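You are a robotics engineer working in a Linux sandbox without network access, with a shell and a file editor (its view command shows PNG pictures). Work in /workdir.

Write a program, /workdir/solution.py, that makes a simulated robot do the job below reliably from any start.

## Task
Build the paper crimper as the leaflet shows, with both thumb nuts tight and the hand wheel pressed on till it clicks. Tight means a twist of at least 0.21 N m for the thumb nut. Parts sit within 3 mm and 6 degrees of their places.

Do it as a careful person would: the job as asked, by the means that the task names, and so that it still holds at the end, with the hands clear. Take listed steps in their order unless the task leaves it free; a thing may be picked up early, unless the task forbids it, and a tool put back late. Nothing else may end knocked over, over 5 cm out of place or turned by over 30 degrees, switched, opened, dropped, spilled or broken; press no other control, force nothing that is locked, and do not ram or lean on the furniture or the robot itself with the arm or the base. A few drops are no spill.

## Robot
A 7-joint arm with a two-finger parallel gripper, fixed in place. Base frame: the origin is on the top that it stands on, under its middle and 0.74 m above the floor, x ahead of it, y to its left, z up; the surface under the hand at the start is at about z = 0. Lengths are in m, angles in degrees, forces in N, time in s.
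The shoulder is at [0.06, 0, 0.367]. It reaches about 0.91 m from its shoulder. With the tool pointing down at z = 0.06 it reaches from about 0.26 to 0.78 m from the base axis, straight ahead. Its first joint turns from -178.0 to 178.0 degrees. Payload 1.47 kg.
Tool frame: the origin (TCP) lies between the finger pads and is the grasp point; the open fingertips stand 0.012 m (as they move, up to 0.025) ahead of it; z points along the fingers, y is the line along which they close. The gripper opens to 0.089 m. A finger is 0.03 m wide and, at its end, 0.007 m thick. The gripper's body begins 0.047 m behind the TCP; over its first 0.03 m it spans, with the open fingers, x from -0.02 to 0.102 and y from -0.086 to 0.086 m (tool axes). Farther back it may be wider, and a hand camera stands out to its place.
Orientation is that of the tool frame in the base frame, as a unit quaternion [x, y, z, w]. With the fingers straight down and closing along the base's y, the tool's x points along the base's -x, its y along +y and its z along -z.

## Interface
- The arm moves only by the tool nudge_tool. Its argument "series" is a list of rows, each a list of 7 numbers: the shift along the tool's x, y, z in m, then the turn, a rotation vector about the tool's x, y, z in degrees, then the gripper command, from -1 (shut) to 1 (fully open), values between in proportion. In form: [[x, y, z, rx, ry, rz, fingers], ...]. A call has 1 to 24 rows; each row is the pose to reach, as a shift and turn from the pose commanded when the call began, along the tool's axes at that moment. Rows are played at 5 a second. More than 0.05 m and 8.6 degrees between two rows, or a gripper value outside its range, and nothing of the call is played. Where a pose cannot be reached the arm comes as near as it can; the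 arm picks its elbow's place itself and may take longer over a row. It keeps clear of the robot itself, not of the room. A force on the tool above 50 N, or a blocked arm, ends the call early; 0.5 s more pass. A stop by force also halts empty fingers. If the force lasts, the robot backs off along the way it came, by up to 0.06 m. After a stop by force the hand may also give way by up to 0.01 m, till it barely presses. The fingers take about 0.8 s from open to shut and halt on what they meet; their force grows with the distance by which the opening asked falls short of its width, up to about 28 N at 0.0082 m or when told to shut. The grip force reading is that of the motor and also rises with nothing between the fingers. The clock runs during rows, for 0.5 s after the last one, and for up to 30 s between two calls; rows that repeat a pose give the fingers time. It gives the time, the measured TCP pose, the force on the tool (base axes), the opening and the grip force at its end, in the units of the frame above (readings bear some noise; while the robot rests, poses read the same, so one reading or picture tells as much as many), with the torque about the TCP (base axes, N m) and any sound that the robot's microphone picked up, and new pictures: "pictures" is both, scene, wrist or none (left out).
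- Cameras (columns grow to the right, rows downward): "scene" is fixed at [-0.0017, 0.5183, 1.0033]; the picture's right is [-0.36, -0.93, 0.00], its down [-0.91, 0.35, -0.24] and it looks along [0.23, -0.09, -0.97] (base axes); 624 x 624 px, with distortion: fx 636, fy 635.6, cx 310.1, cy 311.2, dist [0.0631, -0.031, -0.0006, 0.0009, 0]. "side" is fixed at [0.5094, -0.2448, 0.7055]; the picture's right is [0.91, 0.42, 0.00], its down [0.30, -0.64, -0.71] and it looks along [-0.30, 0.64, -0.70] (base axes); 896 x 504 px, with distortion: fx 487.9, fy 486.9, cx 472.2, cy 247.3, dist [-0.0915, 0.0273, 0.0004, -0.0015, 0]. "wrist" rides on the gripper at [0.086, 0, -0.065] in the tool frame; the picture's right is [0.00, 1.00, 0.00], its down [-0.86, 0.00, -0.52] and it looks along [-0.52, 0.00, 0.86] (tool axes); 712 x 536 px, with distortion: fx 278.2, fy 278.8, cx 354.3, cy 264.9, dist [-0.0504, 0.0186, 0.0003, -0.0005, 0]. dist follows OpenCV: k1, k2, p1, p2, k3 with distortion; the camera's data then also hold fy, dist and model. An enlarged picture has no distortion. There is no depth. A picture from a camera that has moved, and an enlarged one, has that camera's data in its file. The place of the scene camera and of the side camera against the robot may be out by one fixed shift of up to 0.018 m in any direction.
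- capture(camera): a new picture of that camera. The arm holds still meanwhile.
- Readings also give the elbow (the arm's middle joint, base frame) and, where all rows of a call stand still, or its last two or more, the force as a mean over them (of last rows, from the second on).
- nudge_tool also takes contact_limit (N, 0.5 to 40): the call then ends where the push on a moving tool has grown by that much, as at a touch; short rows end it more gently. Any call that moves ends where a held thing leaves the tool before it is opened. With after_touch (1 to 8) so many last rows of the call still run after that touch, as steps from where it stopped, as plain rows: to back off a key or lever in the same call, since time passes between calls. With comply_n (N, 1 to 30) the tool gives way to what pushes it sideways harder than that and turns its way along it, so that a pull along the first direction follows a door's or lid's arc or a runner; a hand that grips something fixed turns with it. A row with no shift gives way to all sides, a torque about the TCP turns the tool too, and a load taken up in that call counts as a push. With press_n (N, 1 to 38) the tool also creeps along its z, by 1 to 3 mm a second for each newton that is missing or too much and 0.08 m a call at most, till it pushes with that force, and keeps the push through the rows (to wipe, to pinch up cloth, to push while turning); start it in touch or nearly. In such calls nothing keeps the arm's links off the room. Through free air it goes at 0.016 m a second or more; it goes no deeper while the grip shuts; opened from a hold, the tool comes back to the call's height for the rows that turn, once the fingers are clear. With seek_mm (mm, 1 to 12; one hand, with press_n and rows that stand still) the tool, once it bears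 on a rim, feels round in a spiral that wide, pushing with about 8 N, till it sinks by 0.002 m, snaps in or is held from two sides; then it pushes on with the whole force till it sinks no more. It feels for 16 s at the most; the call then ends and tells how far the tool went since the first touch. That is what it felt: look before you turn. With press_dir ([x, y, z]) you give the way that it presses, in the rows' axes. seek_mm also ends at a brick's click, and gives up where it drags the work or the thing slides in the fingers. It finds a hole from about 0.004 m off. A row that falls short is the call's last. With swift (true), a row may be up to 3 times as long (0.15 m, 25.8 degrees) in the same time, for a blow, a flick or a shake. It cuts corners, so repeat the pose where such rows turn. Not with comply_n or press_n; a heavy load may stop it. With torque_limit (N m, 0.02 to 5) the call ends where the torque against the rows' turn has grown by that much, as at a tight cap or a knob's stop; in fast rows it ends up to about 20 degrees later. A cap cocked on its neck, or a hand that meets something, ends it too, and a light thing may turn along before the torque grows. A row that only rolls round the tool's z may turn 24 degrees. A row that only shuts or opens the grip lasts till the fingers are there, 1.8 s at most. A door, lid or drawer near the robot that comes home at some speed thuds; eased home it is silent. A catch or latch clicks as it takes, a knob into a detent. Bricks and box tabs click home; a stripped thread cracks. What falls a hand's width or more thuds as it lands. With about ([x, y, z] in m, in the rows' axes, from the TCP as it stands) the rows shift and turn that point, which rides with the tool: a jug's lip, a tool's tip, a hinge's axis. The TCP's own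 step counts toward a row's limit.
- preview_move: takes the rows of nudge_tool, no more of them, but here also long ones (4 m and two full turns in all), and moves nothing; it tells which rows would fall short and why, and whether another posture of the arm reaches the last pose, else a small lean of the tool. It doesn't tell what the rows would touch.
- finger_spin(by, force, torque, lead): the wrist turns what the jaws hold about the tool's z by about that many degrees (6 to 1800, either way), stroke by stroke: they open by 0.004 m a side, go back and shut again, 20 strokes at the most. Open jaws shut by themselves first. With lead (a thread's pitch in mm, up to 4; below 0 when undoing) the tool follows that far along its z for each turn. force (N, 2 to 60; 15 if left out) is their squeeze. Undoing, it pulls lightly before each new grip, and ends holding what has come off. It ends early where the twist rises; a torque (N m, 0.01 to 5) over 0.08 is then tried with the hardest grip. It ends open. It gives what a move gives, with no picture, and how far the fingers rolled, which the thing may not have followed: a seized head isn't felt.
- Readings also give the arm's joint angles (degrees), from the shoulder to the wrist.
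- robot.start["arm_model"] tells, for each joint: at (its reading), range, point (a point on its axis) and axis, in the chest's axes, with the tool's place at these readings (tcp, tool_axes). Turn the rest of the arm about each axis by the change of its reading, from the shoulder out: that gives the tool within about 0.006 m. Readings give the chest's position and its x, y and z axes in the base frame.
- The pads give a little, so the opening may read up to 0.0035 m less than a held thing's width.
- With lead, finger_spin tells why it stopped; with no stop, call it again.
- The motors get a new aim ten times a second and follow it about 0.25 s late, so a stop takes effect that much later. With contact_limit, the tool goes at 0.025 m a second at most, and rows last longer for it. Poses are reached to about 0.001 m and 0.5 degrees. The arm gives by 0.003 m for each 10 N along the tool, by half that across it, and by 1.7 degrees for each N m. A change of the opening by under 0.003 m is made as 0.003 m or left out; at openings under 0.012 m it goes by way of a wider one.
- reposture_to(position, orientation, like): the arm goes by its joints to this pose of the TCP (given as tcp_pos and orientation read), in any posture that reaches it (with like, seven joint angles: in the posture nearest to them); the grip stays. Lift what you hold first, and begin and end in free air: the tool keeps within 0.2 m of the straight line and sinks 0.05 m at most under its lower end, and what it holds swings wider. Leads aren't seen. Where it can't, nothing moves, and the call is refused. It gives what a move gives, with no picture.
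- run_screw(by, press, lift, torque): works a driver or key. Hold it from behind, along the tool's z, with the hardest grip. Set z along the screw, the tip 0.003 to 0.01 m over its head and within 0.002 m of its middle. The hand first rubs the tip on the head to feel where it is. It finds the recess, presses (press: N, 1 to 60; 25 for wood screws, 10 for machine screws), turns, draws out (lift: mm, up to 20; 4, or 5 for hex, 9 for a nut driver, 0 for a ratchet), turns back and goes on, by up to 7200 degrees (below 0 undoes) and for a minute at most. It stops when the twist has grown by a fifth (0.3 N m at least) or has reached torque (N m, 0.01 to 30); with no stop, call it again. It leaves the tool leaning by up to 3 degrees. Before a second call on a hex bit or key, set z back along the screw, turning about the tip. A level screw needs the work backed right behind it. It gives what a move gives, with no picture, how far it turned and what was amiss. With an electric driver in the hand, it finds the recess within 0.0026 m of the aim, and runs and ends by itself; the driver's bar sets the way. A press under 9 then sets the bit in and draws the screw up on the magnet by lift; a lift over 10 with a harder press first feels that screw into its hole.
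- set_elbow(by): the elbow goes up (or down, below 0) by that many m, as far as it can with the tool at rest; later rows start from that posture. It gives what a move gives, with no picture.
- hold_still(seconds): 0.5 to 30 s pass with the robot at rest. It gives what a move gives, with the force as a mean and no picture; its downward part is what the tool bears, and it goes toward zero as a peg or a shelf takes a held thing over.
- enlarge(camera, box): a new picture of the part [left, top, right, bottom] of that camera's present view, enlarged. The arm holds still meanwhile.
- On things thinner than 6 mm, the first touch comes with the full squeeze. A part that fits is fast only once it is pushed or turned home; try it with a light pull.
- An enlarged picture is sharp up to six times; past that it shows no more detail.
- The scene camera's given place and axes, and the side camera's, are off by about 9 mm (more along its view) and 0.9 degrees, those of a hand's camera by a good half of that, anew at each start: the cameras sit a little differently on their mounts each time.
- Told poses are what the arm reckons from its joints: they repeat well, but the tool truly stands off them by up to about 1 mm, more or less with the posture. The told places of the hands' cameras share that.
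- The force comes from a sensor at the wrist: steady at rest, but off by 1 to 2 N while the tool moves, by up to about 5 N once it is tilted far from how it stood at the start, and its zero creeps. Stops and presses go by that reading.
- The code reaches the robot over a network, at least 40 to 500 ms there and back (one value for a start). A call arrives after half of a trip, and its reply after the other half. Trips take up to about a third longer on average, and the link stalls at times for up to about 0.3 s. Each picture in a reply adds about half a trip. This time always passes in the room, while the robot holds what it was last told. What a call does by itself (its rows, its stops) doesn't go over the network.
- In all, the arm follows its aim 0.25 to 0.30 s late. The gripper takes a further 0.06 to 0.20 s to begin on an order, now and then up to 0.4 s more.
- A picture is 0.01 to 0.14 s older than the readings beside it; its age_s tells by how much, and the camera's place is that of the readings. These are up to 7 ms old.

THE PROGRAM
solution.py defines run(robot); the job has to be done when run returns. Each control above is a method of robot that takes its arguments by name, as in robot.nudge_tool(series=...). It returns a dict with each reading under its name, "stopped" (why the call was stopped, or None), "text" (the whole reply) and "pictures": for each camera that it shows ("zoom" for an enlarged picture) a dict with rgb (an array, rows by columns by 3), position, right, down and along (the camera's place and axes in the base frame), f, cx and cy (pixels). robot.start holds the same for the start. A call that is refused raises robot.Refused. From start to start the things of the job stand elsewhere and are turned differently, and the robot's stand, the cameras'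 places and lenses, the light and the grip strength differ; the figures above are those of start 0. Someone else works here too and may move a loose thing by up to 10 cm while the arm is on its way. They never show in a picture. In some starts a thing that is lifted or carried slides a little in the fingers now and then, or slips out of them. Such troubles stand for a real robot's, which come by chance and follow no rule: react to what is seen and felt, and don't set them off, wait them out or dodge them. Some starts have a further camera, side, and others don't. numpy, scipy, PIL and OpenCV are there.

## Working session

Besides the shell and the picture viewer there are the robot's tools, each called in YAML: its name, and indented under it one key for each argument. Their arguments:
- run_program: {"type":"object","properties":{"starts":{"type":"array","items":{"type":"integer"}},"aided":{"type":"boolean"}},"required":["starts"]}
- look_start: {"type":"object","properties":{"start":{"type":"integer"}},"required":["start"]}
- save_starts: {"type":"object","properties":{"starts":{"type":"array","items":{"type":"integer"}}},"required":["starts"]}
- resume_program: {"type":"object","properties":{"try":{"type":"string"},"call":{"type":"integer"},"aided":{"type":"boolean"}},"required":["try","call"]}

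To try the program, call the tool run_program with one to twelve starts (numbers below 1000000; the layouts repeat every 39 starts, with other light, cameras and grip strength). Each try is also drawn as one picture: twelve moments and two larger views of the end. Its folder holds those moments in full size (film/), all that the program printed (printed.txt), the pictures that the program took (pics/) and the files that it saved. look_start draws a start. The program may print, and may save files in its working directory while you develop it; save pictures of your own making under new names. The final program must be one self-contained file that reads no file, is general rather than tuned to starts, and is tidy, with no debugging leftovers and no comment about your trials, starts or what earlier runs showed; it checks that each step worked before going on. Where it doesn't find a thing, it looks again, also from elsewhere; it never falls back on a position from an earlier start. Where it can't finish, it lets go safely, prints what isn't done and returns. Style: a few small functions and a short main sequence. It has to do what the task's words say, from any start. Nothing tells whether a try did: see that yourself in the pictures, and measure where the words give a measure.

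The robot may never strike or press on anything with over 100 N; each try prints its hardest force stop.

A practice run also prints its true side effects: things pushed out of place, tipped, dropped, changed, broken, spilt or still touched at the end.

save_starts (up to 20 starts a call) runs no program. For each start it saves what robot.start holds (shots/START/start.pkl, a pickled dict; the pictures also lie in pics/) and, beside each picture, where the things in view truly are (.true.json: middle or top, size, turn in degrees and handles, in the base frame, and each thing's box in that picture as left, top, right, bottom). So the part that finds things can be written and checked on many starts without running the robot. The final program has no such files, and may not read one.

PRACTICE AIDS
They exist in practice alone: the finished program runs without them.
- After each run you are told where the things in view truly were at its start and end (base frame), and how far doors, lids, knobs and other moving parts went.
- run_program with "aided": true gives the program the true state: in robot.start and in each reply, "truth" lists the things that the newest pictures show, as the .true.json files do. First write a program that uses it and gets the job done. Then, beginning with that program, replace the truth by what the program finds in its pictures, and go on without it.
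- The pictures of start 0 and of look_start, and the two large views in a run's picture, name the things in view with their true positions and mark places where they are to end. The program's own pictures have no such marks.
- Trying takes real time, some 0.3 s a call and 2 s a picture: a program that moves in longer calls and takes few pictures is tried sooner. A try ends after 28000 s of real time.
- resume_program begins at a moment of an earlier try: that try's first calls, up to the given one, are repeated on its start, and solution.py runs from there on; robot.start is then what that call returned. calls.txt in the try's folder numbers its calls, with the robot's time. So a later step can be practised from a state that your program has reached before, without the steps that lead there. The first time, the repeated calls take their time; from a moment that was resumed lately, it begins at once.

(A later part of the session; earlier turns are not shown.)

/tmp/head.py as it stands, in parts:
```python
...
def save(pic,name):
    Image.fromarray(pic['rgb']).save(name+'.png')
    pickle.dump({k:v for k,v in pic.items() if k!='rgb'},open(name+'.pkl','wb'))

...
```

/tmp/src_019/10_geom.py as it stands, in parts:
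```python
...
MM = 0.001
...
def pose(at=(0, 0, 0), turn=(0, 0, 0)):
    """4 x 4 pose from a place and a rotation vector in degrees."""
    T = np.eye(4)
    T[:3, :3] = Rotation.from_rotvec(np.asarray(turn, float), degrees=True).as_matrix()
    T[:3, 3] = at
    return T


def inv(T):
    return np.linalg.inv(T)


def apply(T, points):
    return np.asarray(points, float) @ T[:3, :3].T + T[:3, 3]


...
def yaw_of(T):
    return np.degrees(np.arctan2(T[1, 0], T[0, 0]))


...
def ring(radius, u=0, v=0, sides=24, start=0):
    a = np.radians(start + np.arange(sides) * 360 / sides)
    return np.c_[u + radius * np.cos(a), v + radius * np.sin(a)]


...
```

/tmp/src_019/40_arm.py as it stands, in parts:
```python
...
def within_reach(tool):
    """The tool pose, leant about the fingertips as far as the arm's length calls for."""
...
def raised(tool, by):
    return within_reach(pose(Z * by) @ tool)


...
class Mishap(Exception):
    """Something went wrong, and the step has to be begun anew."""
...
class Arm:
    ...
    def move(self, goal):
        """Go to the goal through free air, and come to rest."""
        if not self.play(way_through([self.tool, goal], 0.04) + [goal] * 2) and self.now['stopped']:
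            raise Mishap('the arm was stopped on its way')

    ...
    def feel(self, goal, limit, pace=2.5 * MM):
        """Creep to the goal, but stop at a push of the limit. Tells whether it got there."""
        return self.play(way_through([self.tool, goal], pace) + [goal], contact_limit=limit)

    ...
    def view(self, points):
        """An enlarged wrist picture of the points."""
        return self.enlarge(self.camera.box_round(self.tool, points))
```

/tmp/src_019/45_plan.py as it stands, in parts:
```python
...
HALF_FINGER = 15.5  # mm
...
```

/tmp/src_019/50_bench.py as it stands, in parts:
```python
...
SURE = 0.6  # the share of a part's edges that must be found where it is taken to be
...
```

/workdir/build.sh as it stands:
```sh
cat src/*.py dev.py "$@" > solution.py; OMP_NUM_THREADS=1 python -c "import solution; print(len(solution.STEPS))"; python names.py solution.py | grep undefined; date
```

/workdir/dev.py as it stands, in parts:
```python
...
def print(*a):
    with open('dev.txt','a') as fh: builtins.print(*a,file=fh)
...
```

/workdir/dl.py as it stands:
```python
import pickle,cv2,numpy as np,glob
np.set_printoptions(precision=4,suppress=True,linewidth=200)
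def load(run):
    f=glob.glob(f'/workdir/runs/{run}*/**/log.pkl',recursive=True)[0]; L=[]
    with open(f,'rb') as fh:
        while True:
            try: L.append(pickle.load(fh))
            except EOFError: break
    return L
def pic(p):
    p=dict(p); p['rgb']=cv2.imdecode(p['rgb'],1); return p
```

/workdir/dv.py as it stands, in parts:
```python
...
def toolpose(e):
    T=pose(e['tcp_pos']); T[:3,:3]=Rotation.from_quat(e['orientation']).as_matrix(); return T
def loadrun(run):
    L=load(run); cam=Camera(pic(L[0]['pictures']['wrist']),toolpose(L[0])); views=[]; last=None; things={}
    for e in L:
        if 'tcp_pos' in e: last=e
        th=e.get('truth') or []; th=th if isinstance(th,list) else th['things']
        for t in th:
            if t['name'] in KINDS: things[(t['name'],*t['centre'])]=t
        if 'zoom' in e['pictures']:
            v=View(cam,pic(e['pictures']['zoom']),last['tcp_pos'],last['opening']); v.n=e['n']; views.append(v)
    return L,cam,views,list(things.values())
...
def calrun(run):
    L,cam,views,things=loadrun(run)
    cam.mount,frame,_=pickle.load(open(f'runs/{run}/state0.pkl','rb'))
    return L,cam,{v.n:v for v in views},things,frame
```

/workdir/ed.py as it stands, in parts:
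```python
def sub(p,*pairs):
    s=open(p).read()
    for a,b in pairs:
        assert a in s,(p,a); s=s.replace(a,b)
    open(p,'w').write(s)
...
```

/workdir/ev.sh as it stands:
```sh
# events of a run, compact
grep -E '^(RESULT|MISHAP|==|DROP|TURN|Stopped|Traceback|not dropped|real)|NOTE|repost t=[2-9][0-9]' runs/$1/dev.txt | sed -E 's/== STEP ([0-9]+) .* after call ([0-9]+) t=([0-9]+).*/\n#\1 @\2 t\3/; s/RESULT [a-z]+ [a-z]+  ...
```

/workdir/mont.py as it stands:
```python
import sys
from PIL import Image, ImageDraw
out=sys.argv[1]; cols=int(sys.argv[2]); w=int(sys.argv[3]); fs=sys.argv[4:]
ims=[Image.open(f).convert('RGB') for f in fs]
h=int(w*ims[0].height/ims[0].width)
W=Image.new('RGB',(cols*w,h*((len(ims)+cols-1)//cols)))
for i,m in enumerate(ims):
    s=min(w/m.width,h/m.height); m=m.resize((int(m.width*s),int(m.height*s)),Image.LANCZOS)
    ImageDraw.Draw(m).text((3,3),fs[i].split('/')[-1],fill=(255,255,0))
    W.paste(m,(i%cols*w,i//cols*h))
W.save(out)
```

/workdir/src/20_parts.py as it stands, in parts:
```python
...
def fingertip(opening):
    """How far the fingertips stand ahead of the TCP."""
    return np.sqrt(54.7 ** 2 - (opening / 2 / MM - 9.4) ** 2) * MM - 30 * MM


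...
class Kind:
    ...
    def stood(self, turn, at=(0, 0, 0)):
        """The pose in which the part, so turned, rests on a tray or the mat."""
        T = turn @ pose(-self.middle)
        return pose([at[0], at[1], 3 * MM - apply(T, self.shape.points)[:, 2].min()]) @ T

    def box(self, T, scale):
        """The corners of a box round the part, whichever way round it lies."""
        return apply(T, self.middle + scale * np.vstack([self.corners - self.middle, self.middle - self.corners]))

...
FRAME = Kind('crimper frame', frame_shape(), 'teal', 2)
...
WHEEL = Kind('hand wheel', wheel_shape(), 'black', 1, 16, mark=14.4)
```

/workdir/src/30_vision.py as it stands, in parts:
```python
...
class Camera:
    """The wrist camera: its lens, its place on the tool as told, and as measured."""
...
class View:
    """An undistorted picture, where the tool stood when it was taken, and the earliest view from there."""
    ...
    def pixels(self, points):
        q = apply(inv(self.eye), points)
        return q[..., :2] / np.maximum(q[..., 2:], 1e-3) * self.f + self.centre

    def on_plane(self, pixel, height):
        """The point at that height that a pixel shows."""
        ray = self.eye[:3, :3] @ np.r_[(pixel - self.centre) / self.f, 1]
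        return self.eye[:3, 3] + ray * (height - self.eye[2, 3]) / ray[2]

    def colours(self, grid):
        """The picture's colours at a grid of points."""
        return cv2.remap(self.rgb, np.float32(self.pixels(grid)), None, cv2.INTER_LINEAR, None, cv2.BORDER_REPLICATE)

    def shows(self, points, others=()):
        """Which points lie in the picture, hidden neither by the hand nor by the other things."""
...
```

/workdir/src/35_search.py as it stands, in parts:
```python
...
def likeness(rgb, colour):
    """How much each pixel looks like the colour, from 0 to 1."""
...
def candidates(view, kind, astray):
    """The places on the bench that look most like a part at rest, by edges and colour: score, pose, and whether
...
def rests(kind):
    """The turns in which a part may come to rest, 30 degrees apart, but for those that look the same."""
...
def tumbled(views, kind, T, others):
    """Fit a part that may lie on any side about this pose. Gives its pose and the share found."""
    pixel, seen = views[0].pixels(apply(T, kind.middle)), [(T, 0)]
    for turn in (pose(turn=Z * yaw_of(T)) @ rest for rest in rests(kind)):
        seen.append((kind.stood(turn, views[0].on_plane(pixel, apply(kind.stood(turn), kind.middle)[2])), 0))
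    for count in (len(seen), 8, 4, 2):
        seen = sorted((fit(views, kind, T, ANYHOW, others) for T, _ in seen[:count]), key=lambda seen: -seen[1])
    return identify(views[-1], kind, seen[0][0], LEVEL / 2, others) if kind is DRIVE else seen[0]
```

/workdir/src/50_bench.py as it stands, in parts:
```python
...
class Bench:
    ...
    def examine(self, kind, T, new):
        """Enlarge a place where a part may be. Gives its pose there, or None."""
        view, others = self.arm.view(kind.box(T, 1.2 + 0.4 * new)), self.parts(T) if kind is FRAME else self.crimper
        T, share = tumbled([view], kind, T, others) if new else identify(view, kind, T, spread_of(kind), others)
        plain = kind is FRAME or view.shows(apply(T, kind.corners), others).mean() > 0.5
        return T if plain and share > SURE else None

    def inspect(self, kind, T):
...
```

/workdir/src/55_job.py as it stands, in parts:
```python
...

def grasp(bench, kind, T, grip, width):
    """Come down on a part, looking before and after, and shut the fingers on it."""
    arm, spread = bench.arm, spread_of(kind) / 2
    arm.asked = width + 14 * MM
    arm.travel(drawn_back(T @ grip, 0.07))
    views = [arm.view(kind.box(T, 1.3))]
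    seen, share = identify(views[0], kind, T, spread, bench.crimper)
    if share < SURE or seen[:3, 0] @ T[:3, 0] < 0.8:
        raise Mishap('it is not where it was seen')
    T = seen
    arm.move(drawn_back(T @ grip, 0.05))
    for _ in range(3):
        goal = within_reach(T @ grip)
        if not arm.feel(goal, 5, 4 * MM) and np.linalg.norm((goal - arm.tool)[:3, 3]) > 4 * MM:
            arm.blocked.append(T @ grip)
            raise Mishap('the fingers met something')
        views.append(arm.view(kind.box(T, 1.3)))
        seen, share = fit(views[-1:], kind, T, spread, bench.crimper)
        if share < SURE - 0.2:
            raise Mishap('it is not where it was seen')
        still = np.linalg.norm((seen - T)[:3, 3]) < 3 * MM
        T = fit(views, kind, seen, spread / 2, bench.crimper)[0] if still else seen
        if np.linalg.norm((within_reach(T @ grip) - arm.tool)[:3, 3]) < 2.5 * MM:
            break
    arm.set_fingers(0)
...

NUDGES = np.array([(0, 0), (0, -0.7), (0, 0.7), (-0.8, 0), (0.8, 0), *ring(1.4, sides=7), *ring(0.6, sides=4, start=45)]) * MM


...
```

View /tmp/a.png

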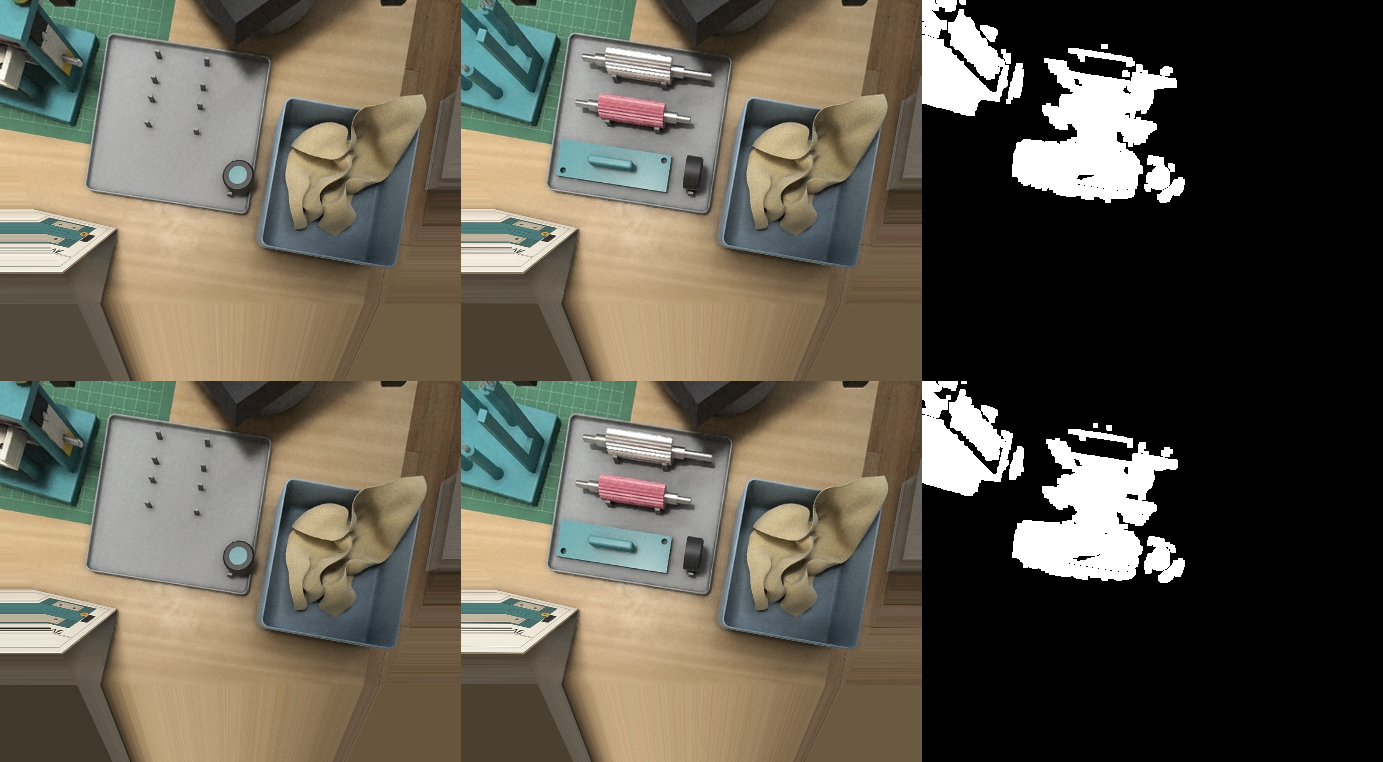

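```bash
cd /workdir && cat ed.py && python - <<'E'
from ed import *
sub('src/35_search.py',
("""    pixel, seen = views[0].pixels(apply(T, kind.middle)), [(T, 0)]
    for turn in (pose(turn=Z * yaw_of(T)) @ rest for rest in rests(kind)):
        seen.append((kind.stood(turn, views[0].on_plane(pixel, apply(kind.stood(turn), kind.middle)[2])), 0))
""","""    shifts, seen = 15 * MM * np.array([0 * X] + [X, Y, -X, -Y] * (kind is WHEEL)), [(T, 0)]
    for pixel in views[0].pixels(apply(T, kind.middle) + shifts):
        for turn in (pose(turn=Z * yaw_of(T)) @ rest for rest in rests(kind)):
            seen.append((kind.stood(turn, views[0].on_plane(pixel, apply(kind.stood(turn), kind.middle)[2])), 0))
"""))
sub('src/50_bench.py',
("""        plain = kind is FRAME or view.shows(apply(T, kind.corners), others).mean() > 0.5
        return T if plain and share > SURE else None
""","""        plain = view.shows(apply(T, kind.corners), others).mean() > 0.5
        solid = likeness(view.colours(kind.box(T, 0.4)[None]), 'green').mean() < 0.5
        return T if share > SURE and (kind is FRAME or plain and solid) else None
"""))
sub('src/55_job.py',
("""        goal = within_reach(T @ grip)
        if not arm.feel(goal, 5, 4 * MM) and np.linalg.norm((goal - arm.tool)[:3, 3]) > 4 * MM:
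            arm.blocked.append(T @ grip)
            raise Mishap('the fingers met something')
""","""        if not arm.feel(within_reach(T @ grip), 5, 4 * MM):
            grip = shallower(arm, kind, T, grip, width)
"""),
("""def grasp(bench, kind, T, grip, width):
""","""def shallower(arm, kind, T, grip, width):
    \"\"\"The fingers have met something. Lift them off it, and give the grip from there if it still holds the part.\"\"\"
    arm.blocked.append(T @ grip)
    arm.move(raised(arm.tool, 2 * MM))
    points = apply(inv(arm.tool) @ T, kind.shape.points)
    between = points[points[:, 2] < fingertip(width) - 4.5 * MM]
    if not len(between) or np.ptp(between[:, 1]) < width - 1 * MM:
        raise Mishap('the fingers met something')
    return grip @ pose(Z * (inv(T @ grip) @ arm.tool)[2, 3])


def grasp(bench, kind, T, grip, width):
"""),
("""NUDGES = np.array([(0, 0), (0, -0.7), (0, 0.7), (-0.8, 0), (0.8, 0), *ring(1.4, sides=7), *ring(0.6, sides=4, start=45)]) * MM
""","""NUDGES = MM * np.array([(0, 0), (0, -0.7), (0, 0.7), (0, -1.4), (-0.8, 0), (0.8, 0), (0, 1.4), (0, -0.3),
                        *ring(1.1, sides=4, start=45), (-1.5, 0), (1.5, 0), (0, 0.3), (0, -1)])
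"""))
E
cat > t_n.py <<'E'
from dv import *
run='020_start86'
L,cam,V,things,frame=calrun(run)
for n,at in ((573,(.24,-.291)),(580,(.257,-.257)),(632,(.256,-.235))):
    t=time.time(); T,s=tumbled([V[n]],WHEEL,WHEEL.stood(pose(turn=Z*20),at),[])
    print(n,round(s,2),T[:3,3],T[2,:3],round(time.time()-t,1),likeness(V[n].colours(WHEEL.box(T,0.4)[None]),'green').mean())
E
timeout 500 python -u t_n.py
```

```text
def sub(p,*pairs):
    s=open(p).read()
    for a,b in pairs:
        assert a in s,(p,a); s=s.replace(a,b)
    open(p,'w').write(s)
def between(p,a,b,new):
    s=open(p).read(); i=s.index(a); j=s.index(b,i+1) if b else len(s); open(p,'w').write(s[:i]+new+s[j:])
573 0.93 [ 0.2269 -0.2725  0.0189] [0.9813 0.1621 0.1034] 8.2 0.052791033
580 0.51 [ 0.2377 -0.2658  0.0348] [-0.135  -0.0224 -0.9906] 8.5 0.04882805
632 0.5 [ 0.2462 -0.2497  0.0401] [ 0.3658  0.1199 -0.923 ] 8.5 0.0
```

```bash
cd /workdir && python - <<'E'
from ed import *
sub('src/55_job.py',
("between = points[points[:, 2] < fingertip(width) - 4.5 * MM]","between = points[(np.abs(points[:, 0]) < HALF_FINGER * MM) & (points[:, 2] < fingertip(width) - 4.5 * MM)]"))
E
sh build.sh
```

```text
14
undefined set()
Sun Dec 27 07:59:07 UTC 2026
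```

run_program:
  starts: [42,43,46,51,52,55,56,57,58,59,60,62]

```text
start 42: the program ran to its end; ended at 1968 s after 693 calls; force stops 0; side effects: none; picture: runs/021_start42/film.png
truly, at the start (base frame, m): crimper frame middle [0.241, 0.29, 0.065], turned -87.0 degrees; brass saddle middle [0.2, 0.58, 0.012], turned -90.0 degrees; brass saddle middle [0.27, 0.46, 0.012], turned -90.0 degrees; white spacer middle [0.27, 0.64, 0.022], turned -90.0 degrees; white spacer middle [0.27, 0.52, 0.022], turned -90.0 degrees; black keeper middle [0.2, 0.46, 0.013], turned -90.0 degrees; black keeper middle [0.2, 0.64, 0.013], turned -90.0 degrees; drive roller middle [0.196, 0.026, 0.022], turned 179.0 degrees; top roller middle [0.269, 0.036, 0.022], turned 179.0 degrees; feed table middle [0.374, 0.485, 0.022], turned 123.0 degrees; feed table middle [0.453, 0.607, 0.016], turned -55.0 degrees; crimper bridge middle [0.355, 0.057, 0.018], turned -91.0 degrees; thumb nut middle [0.27, 0.58, 0.012], turned -180.0 degrees; thumb nut middle [0.2, 0.52, 0.012], turned -180.0 degrees; hand wheel middle [0.352, -0.073, 0.029], turned 179.0 degrees; bearing tray middle [0.28, 0.55, 0.006], turned -90.0 degrees
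truly, at the end (base frame, m): crimper frame middle [0.241, 0.29, 0.065], turned -86.0 degrees; brass saddle middle [0.236, 0.369, 0.044], turned 94.0 degrees; brass saddle middle [0.246, 0.21, 0.044], turned -86.0 degrees; white spacer middle [0.246, 0.21, 0.07], turned -86.0 degrees; white spacer middle [0.236, 0.37, 0.07], turned 94.0 degrees; black keeper middle [0.235, 0.369, 0.098], turned 94.0 degrees; black keeper middle [0.246, 0.21, 0.098], turned -87.0 degrees; drive roller middle [0.242, 0.279, 0.052], turned -176.0 degrees; top roller middle [0.241, 0.289, 0.088], turned -176.0 degrees; feed table middle [0.286, 0.293, 0.074], turned 94.0 degrees; feed table middle [0.196, 0.287, 0.074], turned -86.0 degrees; crimper bridge middle [0.241, 0.29, 0.122], turned -87.0 degrees; thumb nut middle [0.226, 0.209, 0.123], turned 89.0 degrees; thumb nut middle [0.256, 0.371, 0.123], turned -83.0 degrees; hand wheel middle [0.352, -0.073, 0.029], turned 179.0 degrees; bearing tray middle [0.28, 0.55, 0.006], turned -90.0 degrees
Stopped: with the hand wheel, it is not where it was seen. Not fitted: hand wheel.

start 43: the program ran to its end; ended at 1436 s after 461 calls; force stops 0; side effects: none; picture: runs/021_start43/film.png
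truly, at the start (base frame, m): crimper frame middle [0.249, 0.335, 0.065], turned -91.0 degrees; brass saddle middle [0.2, 0.63, 0.012], turned -90.0 degrees; brass saddle middle [0.27, 0.51, 0.012], turned -90.0 degrees; white spacer middle [0.27, 0.69, 0.022], turned -90.0 degrees; white spacer middle [0.27, 0.57, 0.022], turned -90.0 degrees; black keeper middle [0.2, 0.51, 0.013], turned -90.0 degrees; black keeper middle [0.2, 0.69, 0.013], turned -90.0 degrees; drive roller middle [0.195, 0.081, 0.022], turned -179.0 degrees; top roller middle [0.268, 0.094, 0.022], turned -179.0 degrees; feed table middle [0.374, 0.47, 0.022], turned 99.0 degrees; feed table middle [0.102, 0.607, 0.016], turned -35.0 degrees; crimper bridge middle [0.353, 0.118, 0.018], turned -89.0 degrees; thumb nut middle [0.27, 0.63, 0.012], turned 180.0 degrees; thumb nut middle [0.2, 0.57, 0.012], turned 180.0 degrees; hand wheel middle [0.354, -0.013, 0.029], turned -179.0 degrees; roller tray middle [0.279, 0.086, 0.01], turned -89.0 degrees
truly, at the end (base frame, m): crimper frame middle [0.249, 0.335, 0.065], turned -91.0 degrees; brass saddle middle [0.25, 0.415, 0.044], turned 89.0 degrees; brass saddle middle [0.248, 0.255, 0.044], turned -91.0 degrees; white spacer middle [0.248, 0.255, 0.07], turned -91.0 degrees; white spacer middle [0.25, 0.415, 0.07], turned 89.0 degrees; black keeper middle [0.25, 0.415, 0.098], turned 89.0 degrees; black keeper middle [0.248, 0.255, 0.098], turned -91.0 degrees; drive roller middle [0.249, 0.325, 0.052], turned 179.0 degrees; top roller middle [0.249, 0.335, 0.088], turned 179.0 degrees; feed table middle [0.295, 0.335, 0.074], turned 89.0 degrees; feed table middle [0.204, 0.335, 0.074], turned 89.0 degrees; crimper bridge middle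 [0.25, 0.336, 0.122], turned -91.0 degrees; thumb nut middle [0.271, 0.414, 0.123], turned -92.0 degrees; thumb nut middle [0.228, 0.255, 0.123], turned 63.0 degrees; hand wheel middle [0.247, 0.227, 0.052], turned 179.0 degrees

start 46: the program ran to its end; ended at 1853 s after 645 calls; force stops 0; side effects: none; picture: runs/021_start46/film.png
truly, at the start (base frame, m): crimper frame middle [0.249, 0.33, 0.065], turned -90.0 degrees; brass saddle middle [0.195, 0.624, 0.012], turned -89.0 degrees; brass saddle middle [0.267, 0.506, 0.012], turned -89.0 degrees; white spacer middle [0.263, 0.686, 0.022], turned -89.0 degrees; white spacer middle [0.266, 0.566, 0.022], turned -89.0 degrees; black keeper middle [0.197, 0.504, 0.013], turned -89.0 degrees; black keeper middle [0.193, 0.684, 0.013], turned -89.0 degrees; drive roller middle [0.201, 0.084, 0.022], turned 180.0 degrees; top roller middle [0.274, 0.095, 0.022], turned 180.0 degrees; feed table middle [0.442, 0.682, 0.016], turned 57.0 degrees; feed table middle [0.367, 0.527, 0.022], turned 94.0 degrees; crimper bridge middle [0.36, 0.117, 0.018], turned -90.0 degrees; thumb nut middle [0.265, 0.626, 0.012], turned -179.0 degrees; thumb nut middle [0.196, 0.564, 0.012], turned -179.0 degrees; hand wheel middle [0.358, -0.014, 0.029], turned 180.0 degrees; crimper leaflet middle [0.559, 0.349, 0.133], turned -86.0 degrees
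truly, at the end (base frame, m): crimper frame middle [0.247, 0.328, 0.065], turned -91.0 degrees; brass saddle middle [0.249, 0.409, 0.044], turned 89.0 degrees; brass saddle middle [0.246, 0.248, 0.044], turned -91.0 degrees; white spacer middle [0.249, 0.409, 0.07], turned 89.0 degrees; white spacer middle [0.246, 0.248, 0.07], turned -91.0 degrees; black keeper middle [0.249, 0.409, 0.098], turned 89.0 degrees; black keeper middle [0.246, 0.248, 0.098], turned -91.0 degrees; drive roller middle [0.248, 0.317, 0.052], turned 179.0 degrees; top roller middle [0.248, 0.329, 0.088], turned 179.0 degrees; feed table middle [0.203, 0.329, 0.074], turned -91.0 degrees; feed table middle [0.292, 0.328, 0.074], turned 89.0 degrees; crimper bridge middle [0.248, 0.329, 0.122], turned -91.0 degrees; thumb nut middle [0.269, 0.408, 0.123], turned -94.0 degrees; thumb nut middle [0.226, 0.249, 0.123], turned 84.0 degrees; hand wheel middle [0.246, 0.219, 0.052], turned 179.0 degrees

start 51: the simulator could not run this start; take another

start 52: the simulator could not run this start; take another

start 55: the program ran to its end; ended at 1235 s after 459 calls; force stops 0; side effects: none; picture: runs/021_start55/film.png
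truly, at the start (base frame, m): crimper frame middle [0.262, 0.241, 0.065], turned -83.0 degrees; brass saddle middle [0.2, 0.53, 0.012], turned -90.0 degrees; brass saddle middle [0.27, 0.41, 0.012], turned -90.0 degrees; white spacer middle [0.27, 0.59, 0.022], turned -90.0 degrees; white spacer middle [0.27, 0.47, 0.022], turned -90.0 degrees; black keeper middle [0.2, 0.41, 0.013], turned -90.0 degrees; black keeper middle [0.2, 0.59, 0.013], turned -90.0 degrees; drive roller middle [0.201, -0.016, 0.022], turned 180.0 degrees; top roller middle [0.274, -0.005, 0.022], turned 180.0 degrees; feed table middle [0.41, 0.557, 0.021], turned 133.0 degrees; feed table middle [0.381, 0.416, 0.022], turned -63.0 degrees; crimper bridge middle [0.36, 0.017, 0.018], turned -90.0 degrees; thumb nut middle [0.27, 0.53, 0.012], turned 180.0 degrees; thumb nut middle [0.2, 0.47, 0.012], turned 180.0 degrees; hand wheel middle [0.358, -0.114, 0.029], turned 180.0 degrees; crimper leaflet middle [0.558, 0.25, 0.133], turned -87.0 degrees
truly, at the end (base frame, m): crimper frame middle [0.262, 0.241, 0.065], turned -83.0 degrees; brass saddle middle [0.253, 0.321, 0.044], turned 97.0 degrees; brass saddle middle [0.271, 0.161, 0.044], turned -83.0 degrees; white spacer middle [0.252, 0.321, 0.07], turned 97.0 degrees; white spacer middle [0.271, 0.161, 0.07], turned -83.0 degrees; black keeper middle [0.253, 0.32, 0.098], turned 96.0 degrees; black keeper middle [0.272, 0.161, 0.098], turned -83.0 degrees; drive roller middle [0.263, 0.229, 0.052], turned -173.0 degrees; top roller middle [0.262, 0.241, 0.088], turned 7.0 degrees; feed table middle [0.218, 0.236, 0.074], turned -84.0 degrees; feed table middle [0.306, 0.246, 0.074], turned -84.0 degrees; crimper bridge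 middle [0.263, 0.241, 0.122], turned -83.0 degrees; thumb nut middle [0.273, 0.323, 0.123], turned -80.0 degrees; thumb nut middle [0.251, 0.159, 0.123], turned 99.0 degrees; hand wheel middle [0.275, 0.132, 0.052], turned -173.0 degrees; bearing tray middle [0.28, 0.5, 0.006], turned -90.0 degrees

start 56: the program ran to its end; ended at 1349 s after 515 calls; force stops 0; side effects: none; picture: runs/021_start56/film.png
truly, at the start (base frame, m): crimper frame middle [0.23, 0.3, 0.065], turned -87.0 degrees; brass saddle middle [0.2, 0.58, 0.012], turned -90.0 degrees; brass saddle middle [0.27, 0.46, 0.012], turned -90.0 degrees; white spacer middle [0.27, 0.64, 0.022], turned -90.0 degrees; white spacer middle [0.27, 0.52, 0.022], turned -90.0 degrees; black keeper middle [0.2, 0.46, 0.013], turned -90.0 degrees; black keeper middle [0.2, 0.64, 0.013], turned -90.0 degrees; drive roller middle [0.198, 0.043, 0.022], turned -179.0 degrees; top roller middle [0.27, 0.054, 0.022], turned -179.0 degrees; feed table middle [0.367, 0.63, 0.022], turned 127.0 degrees; feed table middle [0.352, 0.497, 0.022], turned 104.0 degrees; crimper bridge middle [0.356, 0.077, 0.018], turned -89.0 degrees; thumb nut middle [0.27, 0.58, 0.012], turned 180.0 degrees; thumb nut middle [0.2, 0.52, 0.012], turned 180.0 degrees; hand wheel middle [0.356, -0.053, 0.029], turned -179.0 degrees; bearing tray middle [0.28, 0.55, 0.006], turned -90.0 degrees
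truly, at the end (base frame, m): crimper frame middle [0.23, 0.3, 0.065], turned -87.0 degrees; brass saddle middle [0.226, 0.38, 0.044], turned 93.0 degrees; brass saddle middle [0.234, 0.219, 0.044], turned -87.0 degrees; white spacer middle [0.226, 0.38, 0.07], turned 93.0 degrees; white spacer middle [0.234, 0.22, 0.07], turned -87.0 degrees; black keeper middle [0.226, 0.38, 0.098], turned 93.0 degrees; black keeper middle [0.234, 0.22, 0.098], turned -87.0 degrees; drive roller middle [0.231, 0.288, 0.052], turned -177.0 degrees; top roller middle [0.23, 0.3, 0.088], turned -177.0 degrees; feed table middle [0.185, 0.297, 0.074], turned -87.0 degrees; feed table middle [0.275, 0.302, 0.074], turned 93.0 degrees; crimper bridge middle [0.23, 0.301, 0.122], turned -87.0 degrees; thumb nut middle [0.246, 0.381, 0.123], turned -88.0 degrees; thumb nut middle [0.214, 0.219, 0.123], turned 67.0 degrees; hand wheel middle [0.236, 0.19, 0.052], turned -177.0 degrees; bearing tray middle [0.28, 0.55, 0.006], turned -90.0 degrees

start 57: the program ran to its end; ended at 1239 s after 452 calls; force stops 0; side effects: none; picture: runs/021_start57/film.png
truly, at the start (base frame, m): crimper frame middle [0.255, 0.244, 0.065], turned -85.0 degrees; brass saddle middle [0.192, 0.532, 0.012], turned -91.0 degrees; brass saddle middle [0.26, 0.411, 0.012], turned -91.0 degrees; white spacer middle [0.263, 0.591, 0.022], turned -91.0 degrees; white spacer middle [0.261, 0.471, 0.022], turned -91.0 degrees; black keeper middle [0.19, 0.412, 0.013], turned -91.0 degrees; black keeper middle [0.193, 0.592, 0.013], turned -91.0 degrees; drive roller middle [0.201, -0.016, 0.022], turned 180.0 degrees; top roller middle [0.274, -0.005, 0.022], turned 180.0 degrees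; feed table middle [0.342, 0.565, 0.022], turned -91.0 degrees; feed table middle [0.446, 0.53, 0.016], turned -152.0 degrees; crimper bridge middle [0.36, 0.017, 0.018], turned -90.0 degrees; thumb nut middle [0.262, 0.531, 0.012], turned 179.0 degrees; thumb nut middle [0.191, 0.472, 0.012], turned 179.0 degrees; hand wheel middle [0.358, -0.114, 0.029], turned 180.0 degrees; crimper leaflet middle [0.563, 0.235, 0.133], turned -93.0 degrees
truly, at the end (base frame, m): crimper frame middle [0.254, 0.244, 0.065], turned -85.0 degrees; brass saddle middle [0.248, 0.324, 0.044], turned 95.0 degrees; brass saddle middle [0.261, 0.164, 0.044], turned -85.0 degrees; white spacer middle [0.248, 0.324, 0.07], turned 95.0 degrees; white spacer middle [0.262, 0.164, 0.07], turned -85.0 degrees; black keeper middle [0.248, 0.324, 0.098], turned 95.0 degrees; black keeper middle [0.262, 0.164, 0.098], turned -85.0 degrees; drive roller middle [0.256, 0.233, 0.052], turned -175.0 degrees; top roller middle [0.254, 0.243, 0.088], turned 5.0 degrees; feed table middle [0.21, 0.24, 0.074], turned 95.0 degrees; feed table middle [0.299, 0.248, 0.074], turned -85.0 degrees; crimper bridge middle [0.255, 0.244, 0.122], turned -85.0 degrees; thumb nut middle [0.241, 0.162, 0.123], turned 91.0 degrees; thumb nut middle [0.268, 0.325, 0.123], turned -112.0 degrees; hand wheel middle [0.264, 0.135, 0.052], turned -175.0 degrees; bearing tray middle [0.272, 0.501, 0.006], turned -91.0 degrees

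start 58: the program ran to its end; ended at 384 s after 207 calls; force stops 0; side effects: none; picture: runs/021_start58/film.png
truly, at the start (base frame, m): crimper frame middle [0.239, 0.352, 0.065], turned -88.0 degrees; brass saddle middle [0.2, 0.63, 0.012], turned -90.0 degrees; brass saddle middle [0.27, 0.51, 0.012], turned -90.0 degrees; white spacer middle [0.27, 0.69, 0.022], turned -90.0 degrees; white spacer middle [0.27, 0.57, 0.022], turned -90.0 degrees; black keeper middle [0.2, 0.51, 0.013], turned -90.0 degrees; black keeper middle [0.2, 0.69, 0.013], turned -90.0 degrees; drive roller middle [0.197, 0.102, 0.022], turned 177.0 degrees; top roller middle [0.271, 0.109, 0.022], turned 177.0 degrees; feed table middle [0.339, 0.607, 0.022], turned -101.0 degrees; feed table middle [0.373, 0.425, 0.017], turned 84.0 degrees; crimper bridge middle [0.358, 0.125, 0.018], turned -93.0 degrees; thumb nut middle [0.27, 0.63, 0.012], turned -180.0 degrees; thumb nut middle [0.2, 0.57, 0.012], turned -180.0 degrees; hand wheel middle [0.348, -0.005, 0.029], turned 177.0 degrees; crimper leaflet middle [0.557, 0.369, 0.133], turned -87.0 degrees
truly, at the end (base frame, m): crimper frame middle [0.239, 0.352, 0.065], turned -88.0 degrees; brass saddle middle [0.2, 0.63, 0.012], turned -90.0 degrees; brass saddle middle [0.316, 0.536, 0.012], turned -92.0 degrees; white spacer middle [0.27, 0.69, 0.022], turned -90.0 degrees; white spacer middle [0.27, 0.57, 0.022], turned -90.0 degrees; black keeper middle [0.2, 0.51, 0.013], turned -90.0 degrees; black keeper middle [0.2, 0.69, 0.013], turned -90.0 degrees; drive roller middle [0.197, 0.102, 0.022], turned 177.0 degrees; top roller middle [0.271, 0.109, 0.022], turned 177.0 degrees; feed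 table middle [0.34, 0.595, 0.022], turned -101.0 degrees; feed table middle [0.373, 0.425, 0.017], turned 84.0 degrees; crimper bridge middle [0.358, 0.125, 0.018], turned -93.0 degrees; thumb nut middle [0.27, 0.63, 0.012], turned -180.0 degrees; thumb nut middle [0.2, 0.57, 0.012], turned -180.0 degrees; hand wheel middle [0.348, -0.005, 0.029], turned 177.0 degrees; roller tray middle [0.281, 0.1, 0.01], turned -93.0 degrees
Stopped: with the brass saddle, the fingers met something. Not fitted: brass saddle, brass saddle, drive roller, white spacer, white spacer, top roller, black keeper, black keeper, feed table, feed table, crimper bridge, thumb nut, thumb nut, hand wheel.

start 59: the program ran to its end; ended at 1053 s after 584 calls; force stops 0; side effects: none; picture: runs/021_start59/film.png
truly, at the start (base frame, m): crimper frame middle [0.265, 0.247, 0.065], turned -87.0 degrees; brass saddle middle [0.2, 0.53, 0.012], turned -90.0 degrees; brass saddle middle [0.27, 0.41, 0.012], turned -90.0 degrees; white spacer middle [0.27, 0.59, 0.022], turned -90.0 degrees; white spacer middle [0.27, 0.47, 0.022], turned -90.0 degrees; black keeper middle [0.2, 0.41, 0.013], turned -90.0 degrees; black keeper middle [0.2, 0.59, 0.013], turned -90.0 degrees; drive roller middle [0.193, -0.013, 0.022], turned 176.0 degrees; top roller middle [0.267, -0.007, 0.022], turned 176.0 degrees; feed table middle [0.443, 0.525, 0.017], turned -161.0 degrees; feed table middle [0.35, 0.435, 0.022], turned -90.0 degrees; crimper bridge middle [0.354, 0.01, 0.018], turned -94.0 degrees; thumb nut middle [0.27, 0.53, 0.012], turned -180.0 degrees; thumb nut middle [0.2, 0.47, 0.012], turned -180.0 degrees; hand wheel middle [0.344, -0.121, 0.029], turned 176.0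 degrees
truly, at the end (base frame, m): crimper frame middle [0.265, 0.247, 0.065], turned -87.0 degrees; brass saddle middle [0.2, 0.53, 0.012], turned -90.0 degrees; brass saddle middle [0.27, 0.41, 0.012], turned -90.0 degrees; white spacer middle [0.27, 0.59, 0.022], turned -90.0 degrees; white spacer middle [0.27, 0.47, 0.022], turned -90.0 degrees; black keeper middle [0.2, 0.41, 0.013], turned -90.0 degrees; black keeper middle [0.2, 0.59, 0.013], turned -90.0 degrees; drive roller middle [0.193, -0.013, 0.022], turned 176.0 degrees; top roller middle [0.267, -0.007, 0.022], turned 176.0 degrees; feed table middle [0.443, 0.525, 0.017], turned -161.0 degrees; feed table middle [0.35, 0.435, 0.022], turned -90.0 degrees; crimper bridge middle [0.354, 0.01, 0.018], turned -94.0 degrees; thumb nut middle [0.27, 0.53, 0.012], turned -180.0 degrees; thumb nut middle [0.2, 0.47, 0.012], turned -180.0 degrees; hand wheel middle [0.344, -0.121, 0.029], turned 176.0 degrees; bearing tray middle [0.28, 0.5, 0.006], turned -90.0 degrees
Stopped: with the crimper frame, it is nowhere to be seen. Not fitted: brass saddle, brass saddle, drive roller, white spacer, white spacer, top roller, black keeper, black keeper, feed table, feed table, crimper bridge, thumb nut, thumb nut, hand wheel.

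start 60: the program ran to its end; ended at 1253 s after 452 calls; force stops 0; side effects: none; picture: runs/021_start60/film.png
truly, at the start (base frame, m): crimper frame middle [0.253, 0.296, 0.065], turned -84.0 degrees; brass saddle middle [0.2, 0.58, 0.012], turned -90.0 degrees; brass saddle middle [0.27, 0.46, 0.012], turned -90.0 degrees; white spacer middle [0.27, 0.64, 0.022], turned -90.0 degrees; white spacer middle [0.27, 0.52, 0.022], turned -90.0 degrees; black keeper middle [0.2, 0.46, 0.013], turned -90.0 degrees; black keeper middle [0.2, 0.64, 0.013], turned -90.0 degrees; drive roller middle [0.201, 0.034, 0.022], turned 180.0 degrees; top roller middle [0.274, 0.045, 0.022], turned 180.0 degrees; feed table middle [0.383, 0.606, 0.022], turned -42.0 degrees; feed table middle [0.35, 0.485, 0.022], turned -90.0 degrees; crimper bridge middle [0.36, 0.067, 0.018], turned -90.0 degrees; thumb nut middle [0.27, 0.58, 0.012], turned 180.0 degrees; thumb nut middle [0.2, 0.52, 0.012], turned 180.0 degrees; hand wheel middle [0.358, -0.064, 0.029], turned -180.0 degrees; bearing tray middle [0.28, 0.55, 0.006], turned -90.0 degrees
truly, at the end (base frame, m): crimper frame middle [0.253, 0.296, 0.065], turned -84.0 degrees; brass saddle middle [0.244, 0.376, 0.044], turned 96.0 degrees; brass saddle middle [0.262, 0.217, 0.044], turned -83.0 degrees; white spacer middle [0.263, 0.217, 0.07], turned -83.0 degrees; white spacer middle [0.245, 0.376, 0.07], turned 96.0 degrees; black keeper middle [0.244, 0.376, 0.098], turned 96.0 degrees; black keeper middle [0.263, 0.217, 0.098], turned -84.0 degrees; drive roller middle [0.255, 0.286, 0.052], turned -174.0 degrees; top roller middle [0.254, 0.295, 0.088], turned -174.0 degrees; feed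 table middle [0.209, 0.291, 0.074], turned -83.0 degrees; feed table middle [0.298, 0.302, 0.074], turned -84.0 degrees; crimper bridge middle [0.253, 0.297, 0.122], turned -84.0 degrees; thumb nut middle [0.242, 0.215, 0.123], turned 100.0 degrees; thumb nut middle [0.264, 0.378, 0.123], turned -78.0 degrees; hand wheel middle [0.266, 0.188, 0.052], turned -174.0 degrees; bearing tray middle [0.28, 0.55, 0.006], turned -90.0 degrees

start 62: the simulator could not run this start; take another
```

```bash
cd /workdir; for s in 42 43 46 55 56 57 58 59 60; do echo "--- $s $(grep -E '^(calib|real)' runs/021_start$s/dev.txt | cut -c1-18 | tr '\n' ' ')"; sh ev.sh 021_start$s "" 420; done
```

```text
--- 42 calibration 2.5037 real 4605.42192101 
#1 @74 t116|M:slipped out of the fingers|R[2.25 0.91 1.01]0.4,0|R[-0.31 -0.07 -0.27]0.99,0
#13 @518 t1399|M:is not where it was seen|R[10.33 2.28 -0.19]0.42,0.58| [545] repost t=30.7 [-20. -25. -1. 141. -0. 65. 0.] [ 0.2 -0.5 -0.5]| [549] repost t=20.1 [-40. -30. 30. 161. 20. 48. 22.] [-0.4 -0.1 -0.3]|M:is not where it was seen|R[ 9.61 3.12 -0.02]0.43,0.62| [578] repost t=25.2 [-40. -29. 30. 160. 20. 48. 47.] [-0.3 -0.2 -0.1]|M:is not where it was seen|R[10.1 2.8 -0.63]0.44,0.59| [608] repost t=30.7 [-20. 
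--- 43 calibration 3.2647 real 3555.70768880 
#13 @427 t1356| [453] NOTE heard: snap|R[-1.87 -0.1 0.73]0.98,0.12|real 3555.707688808441|
--- 46 calibration 6.0186 real 4226.81620407 
|#0 @46 t79|M:would not go in|R[-0.16 -2.75 1.12]0.33,1.0|R[ 0.29 -0.35 -0.61]0.92,0
#9 @408 t899|M:is not where it was seen|R[-0.95 -1.61 4.3 ]0.46,0.69|MISHAP the fingers met something|R[-1.26 -0.86 1.32]0.46,0.76|MISHAP the fingers met something|R[-1. -0.69 0.98]0.46,0.76|R[-0.03 0.06 0.74]0.93,0.19
#13 @611 t1775| [637] NOTE heard: snap|R[-0.07 0.91 0.12]0.96,0.11|real 4226.816204071045|
--- 55 calibration 1.5697 real 3291.56900119 
#13 @425 t1170| [451] NOTE heard: snap|R[0.02 0.01 0.28]0.9,0.10|real 3291.569001197815|
--- 56 calibration 2.2504 real 3514.26568007 
#13 @481 t1283| [507] NOTE heard: snap|R[-0.57 0.52 -0.04]0.95,0.10|real 3514.2656800746918|
--- 57 calibration 1.7502 real 3265.32974743 
#13 @419 t1177| [444] NOTE heard: snap|R[0.26 0.92 0.02]0.97,0.12|real 3265.329747438431|
--- 58 calibration 1.6813 real 1563.02382469 
|#0 @46 t67|M:is not where it was seen|R[ 1.92 -0.7 35.74]0.28,0|MISHAP the fingers met something|R[ 1.95 -0.78 35.71]0.32,0|MISHAP the fingers met something|R[ 1.97 -0.76 34.9 ]0.3,0|MISHAP the fingers met something|R[ 1.52 -1.2 35.16]0.32,0|MISHAP the fingers met something|R[ 1.96 -0.77 35.05]0.31,0|MISHAP the fingers met something|Stopped: with the brass saddle, the fingers met something. Not fitted: brass saddle,
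--- 59 real 2713.94819664 
M:is nowhere to be seen|M:is nowhere to be seen| [229] repost t=26.6 [-65. -27. 30. 154. 35. 18. -25.] [ 0.1 0.1 -0.2]| [271] repost t=30.6 [-65. -27. 30. 154. 36. 17. -26.] [-0.1 -0.5 0. ]|M:is nowhere to be seen|M:is nowhere to be seen| [427] repost t=32.5 [-65. -27. 31. 154. 36. 18. -27.] [-0.2 0.3 -0.6]| [469] repost t=26.0 [-65. -27. 30. 153. 36. 18. -26.] [0.2 0.3 0. ]|M:is nowhere to be seen| [568] repost t=31
--- 60 calibration 2.0622 real 3313.18890309 
#13 @419 t1191| [444] NOTE heard: snap|R[0.31 0.49 0.16]0.98,0.08|real 3313.188903093338|
```

```bash
cd /workdir && grep ' f frame' runs/021_start59/dev.txt | sed -E 's/ by \[[^]]*\]//; s/ +/ /g' | awk 'NR%2==0' | head -24 | cut -c1-60 | paste - - -; ls runs/021_start59/fit*frame.jpg | head -8
```

```text
ls: cannot access 'runs/021_start59/fit*frame.jpg': No such file or directory
```

```bash
cd /workdir && cat > t_n.py <<'E'
from dv import *
import pickle
def head(run,n):
    L=[]
    with open(f'runs/{run}/log.pkl','rb') as fh:
        while len(L)<n: L.append(pickle.load(fh))
    return L
L=head('021_start59',32); cam=Camera(pic(L[0]['pictures']['wrist']),toolpose(L[0])); V=[]
for e in L:
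    if 'tcp_pos' in e: last=e
    if 'zoom' in e['pictures']: V.append(View(cam,pic(e['pictures']['zoom']),last['tcp_pos'],last['opening']))
for v in V:
    c=candidates(v,FRAME,False); print([(round(float(s),2),T[:2,3].round(2).tolist()) for s,T,_ in c[:3]])
v=V[3]; 
hsv=cv2.cvtColor(cv2.blur(v.rgb,(5,5)).astype(np.float32)+4,cv2.COLOR_RGB2HSV); uv=v.pixels(np.array([[.265,.247,.014],[.3,.3,.014],[.38,.25,.002]])).astype(int); print(hsv[uv[:,1],uv[:,0]])
Image.fromarray(np.hstack([v.rgb,np.uint8(255*likeness(v.rgb,'teal'))[...,None].repeat(3,2)])).save('/tmp/a.png')
E
timeout 500 python -u t_n.py
```

```text
[(0.44, [0.25, 0.26]), (0.28, [0.31, 0.06]), (0.25, [0.04, 0.38])]
[(0.23, [0.32, 0.72]), (0.21, [0.22, 0.45]), (0.19, [-0.15, 0.53])]
[(0.23, [0.34, 0.73]), (0.19, [0.32, 0.55]), (0.19, [0.86, 0.47])]
[(0.29, [0.32, 0.05]), (0.28, [0.27, 0.25]), (0.24, [0.09, 0.3])]
[(0.41, [0.28, 0.23]), (0.23, [0.33, 0.0]), (0.21, [0.28, 0.32])]
[(0.17, [0.62, 0.41]), (0.16, [0.56, 0.09]), (0.15, [0.83, 0.24])]
[(0.18, [0.38, -0.27]), (0.16, [0.56, -0.27]), (0.15, [0.58, 0.08])]
[(0.36, [0.29, 0.19]), (0.29, [0.29, 0.27]), (0.23, [0.33, -0.01])]
[(0.27, [0.3, -0.03]), (0.22, [0.34, -0.29]), (0.17, [0.29, -0.12])]
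[(0.2, [0.37, -0.46]), (0.18, [0.55, -0.3]), (0.18, [0.37, -0.29])]
[[153.75     0.1928  83.    ]
 [148.       0.15   100.    ]
 [ 31.3433   0.4621 145.    ]]
```

View /tmp/a.png

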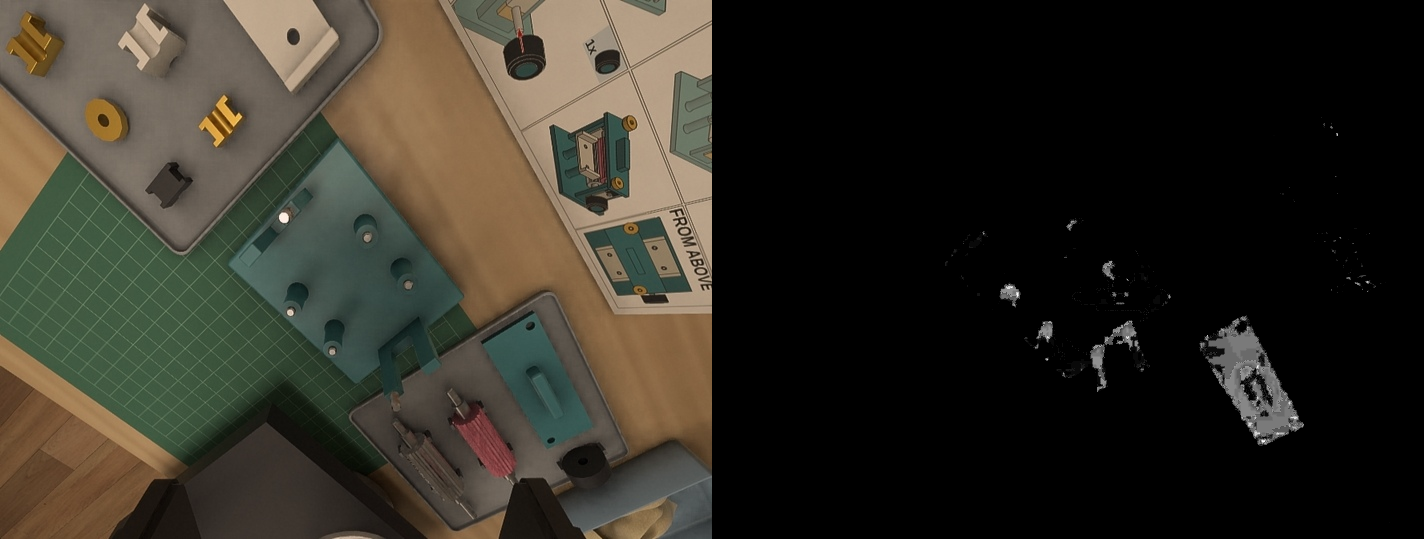

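```bash
cd /workdir && ls shots | tr '\n' ' '; ls shots/3 shots/3/pics; python - <<'E'
import json
t=json.load(open('/workdir/shots/3/pics/000_wrist.true.json')); print(type(t), str(t)[:700])
E
python mont.py /tmp/a.png 6 260 $(ls -d shots/*/pics/*wrist.png | head -42)
```

```text
0 1 10 11 12 13 14 15 16 17 18 19 2 20 21 22 23 24 25 26 27 28 29 3 30 31 32 33 34 35 36 37 38 39 4 5 6 7 8 9 shots/3:
pics
start.pkl

shots/3/pics:
000_scene.json
000_scene.png
000_scene.true.json
000_side.json
000_side.png
000_side.true.json
000_wrist.json
000_wrist.png
000_wrist.true.json
<class 'dict'> {'time_s': 0.0, 'things': [{'name': 'crimper frame', 'centre': [0.241, 0.29, 0.065], 'size': [0.184, 0.15, 0.129], 'yaw': -87.0, 'tilt': 0, 'foot_top_z': [0.0, 0.129], 'box': [167, -7, 377, 112]}, {'name': 'brass saddle', 'centre': [0.2, 0.58, 0.012], 'size': [0.019, 0.032, 0.016], 'yaw': -90.0, 'tilt': 0, 'foot_top_z': [0.004, 0.02], 'box': [547, -7, 575, 2]}, {'name': 'brass saddle', 'centre': [0.27, 0.46, 0.012], 'size': [0.019, 0.032, 0.016], 'yaw': -90.0, 'tilt': 0, 'foot_top_z': [0.004, 0.02], 'box': [430, 43, 454, 78]}, {'name': 'white spacer', 'centre': [0.27, 0.64, 0.022], 'size': [0.019, 0.032, 0.036], 'yaw': -90.0, 'tilt': 0, 'foot_top_z': [0.004, 0.041], 'box': [574, 40, 629, 79]
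```

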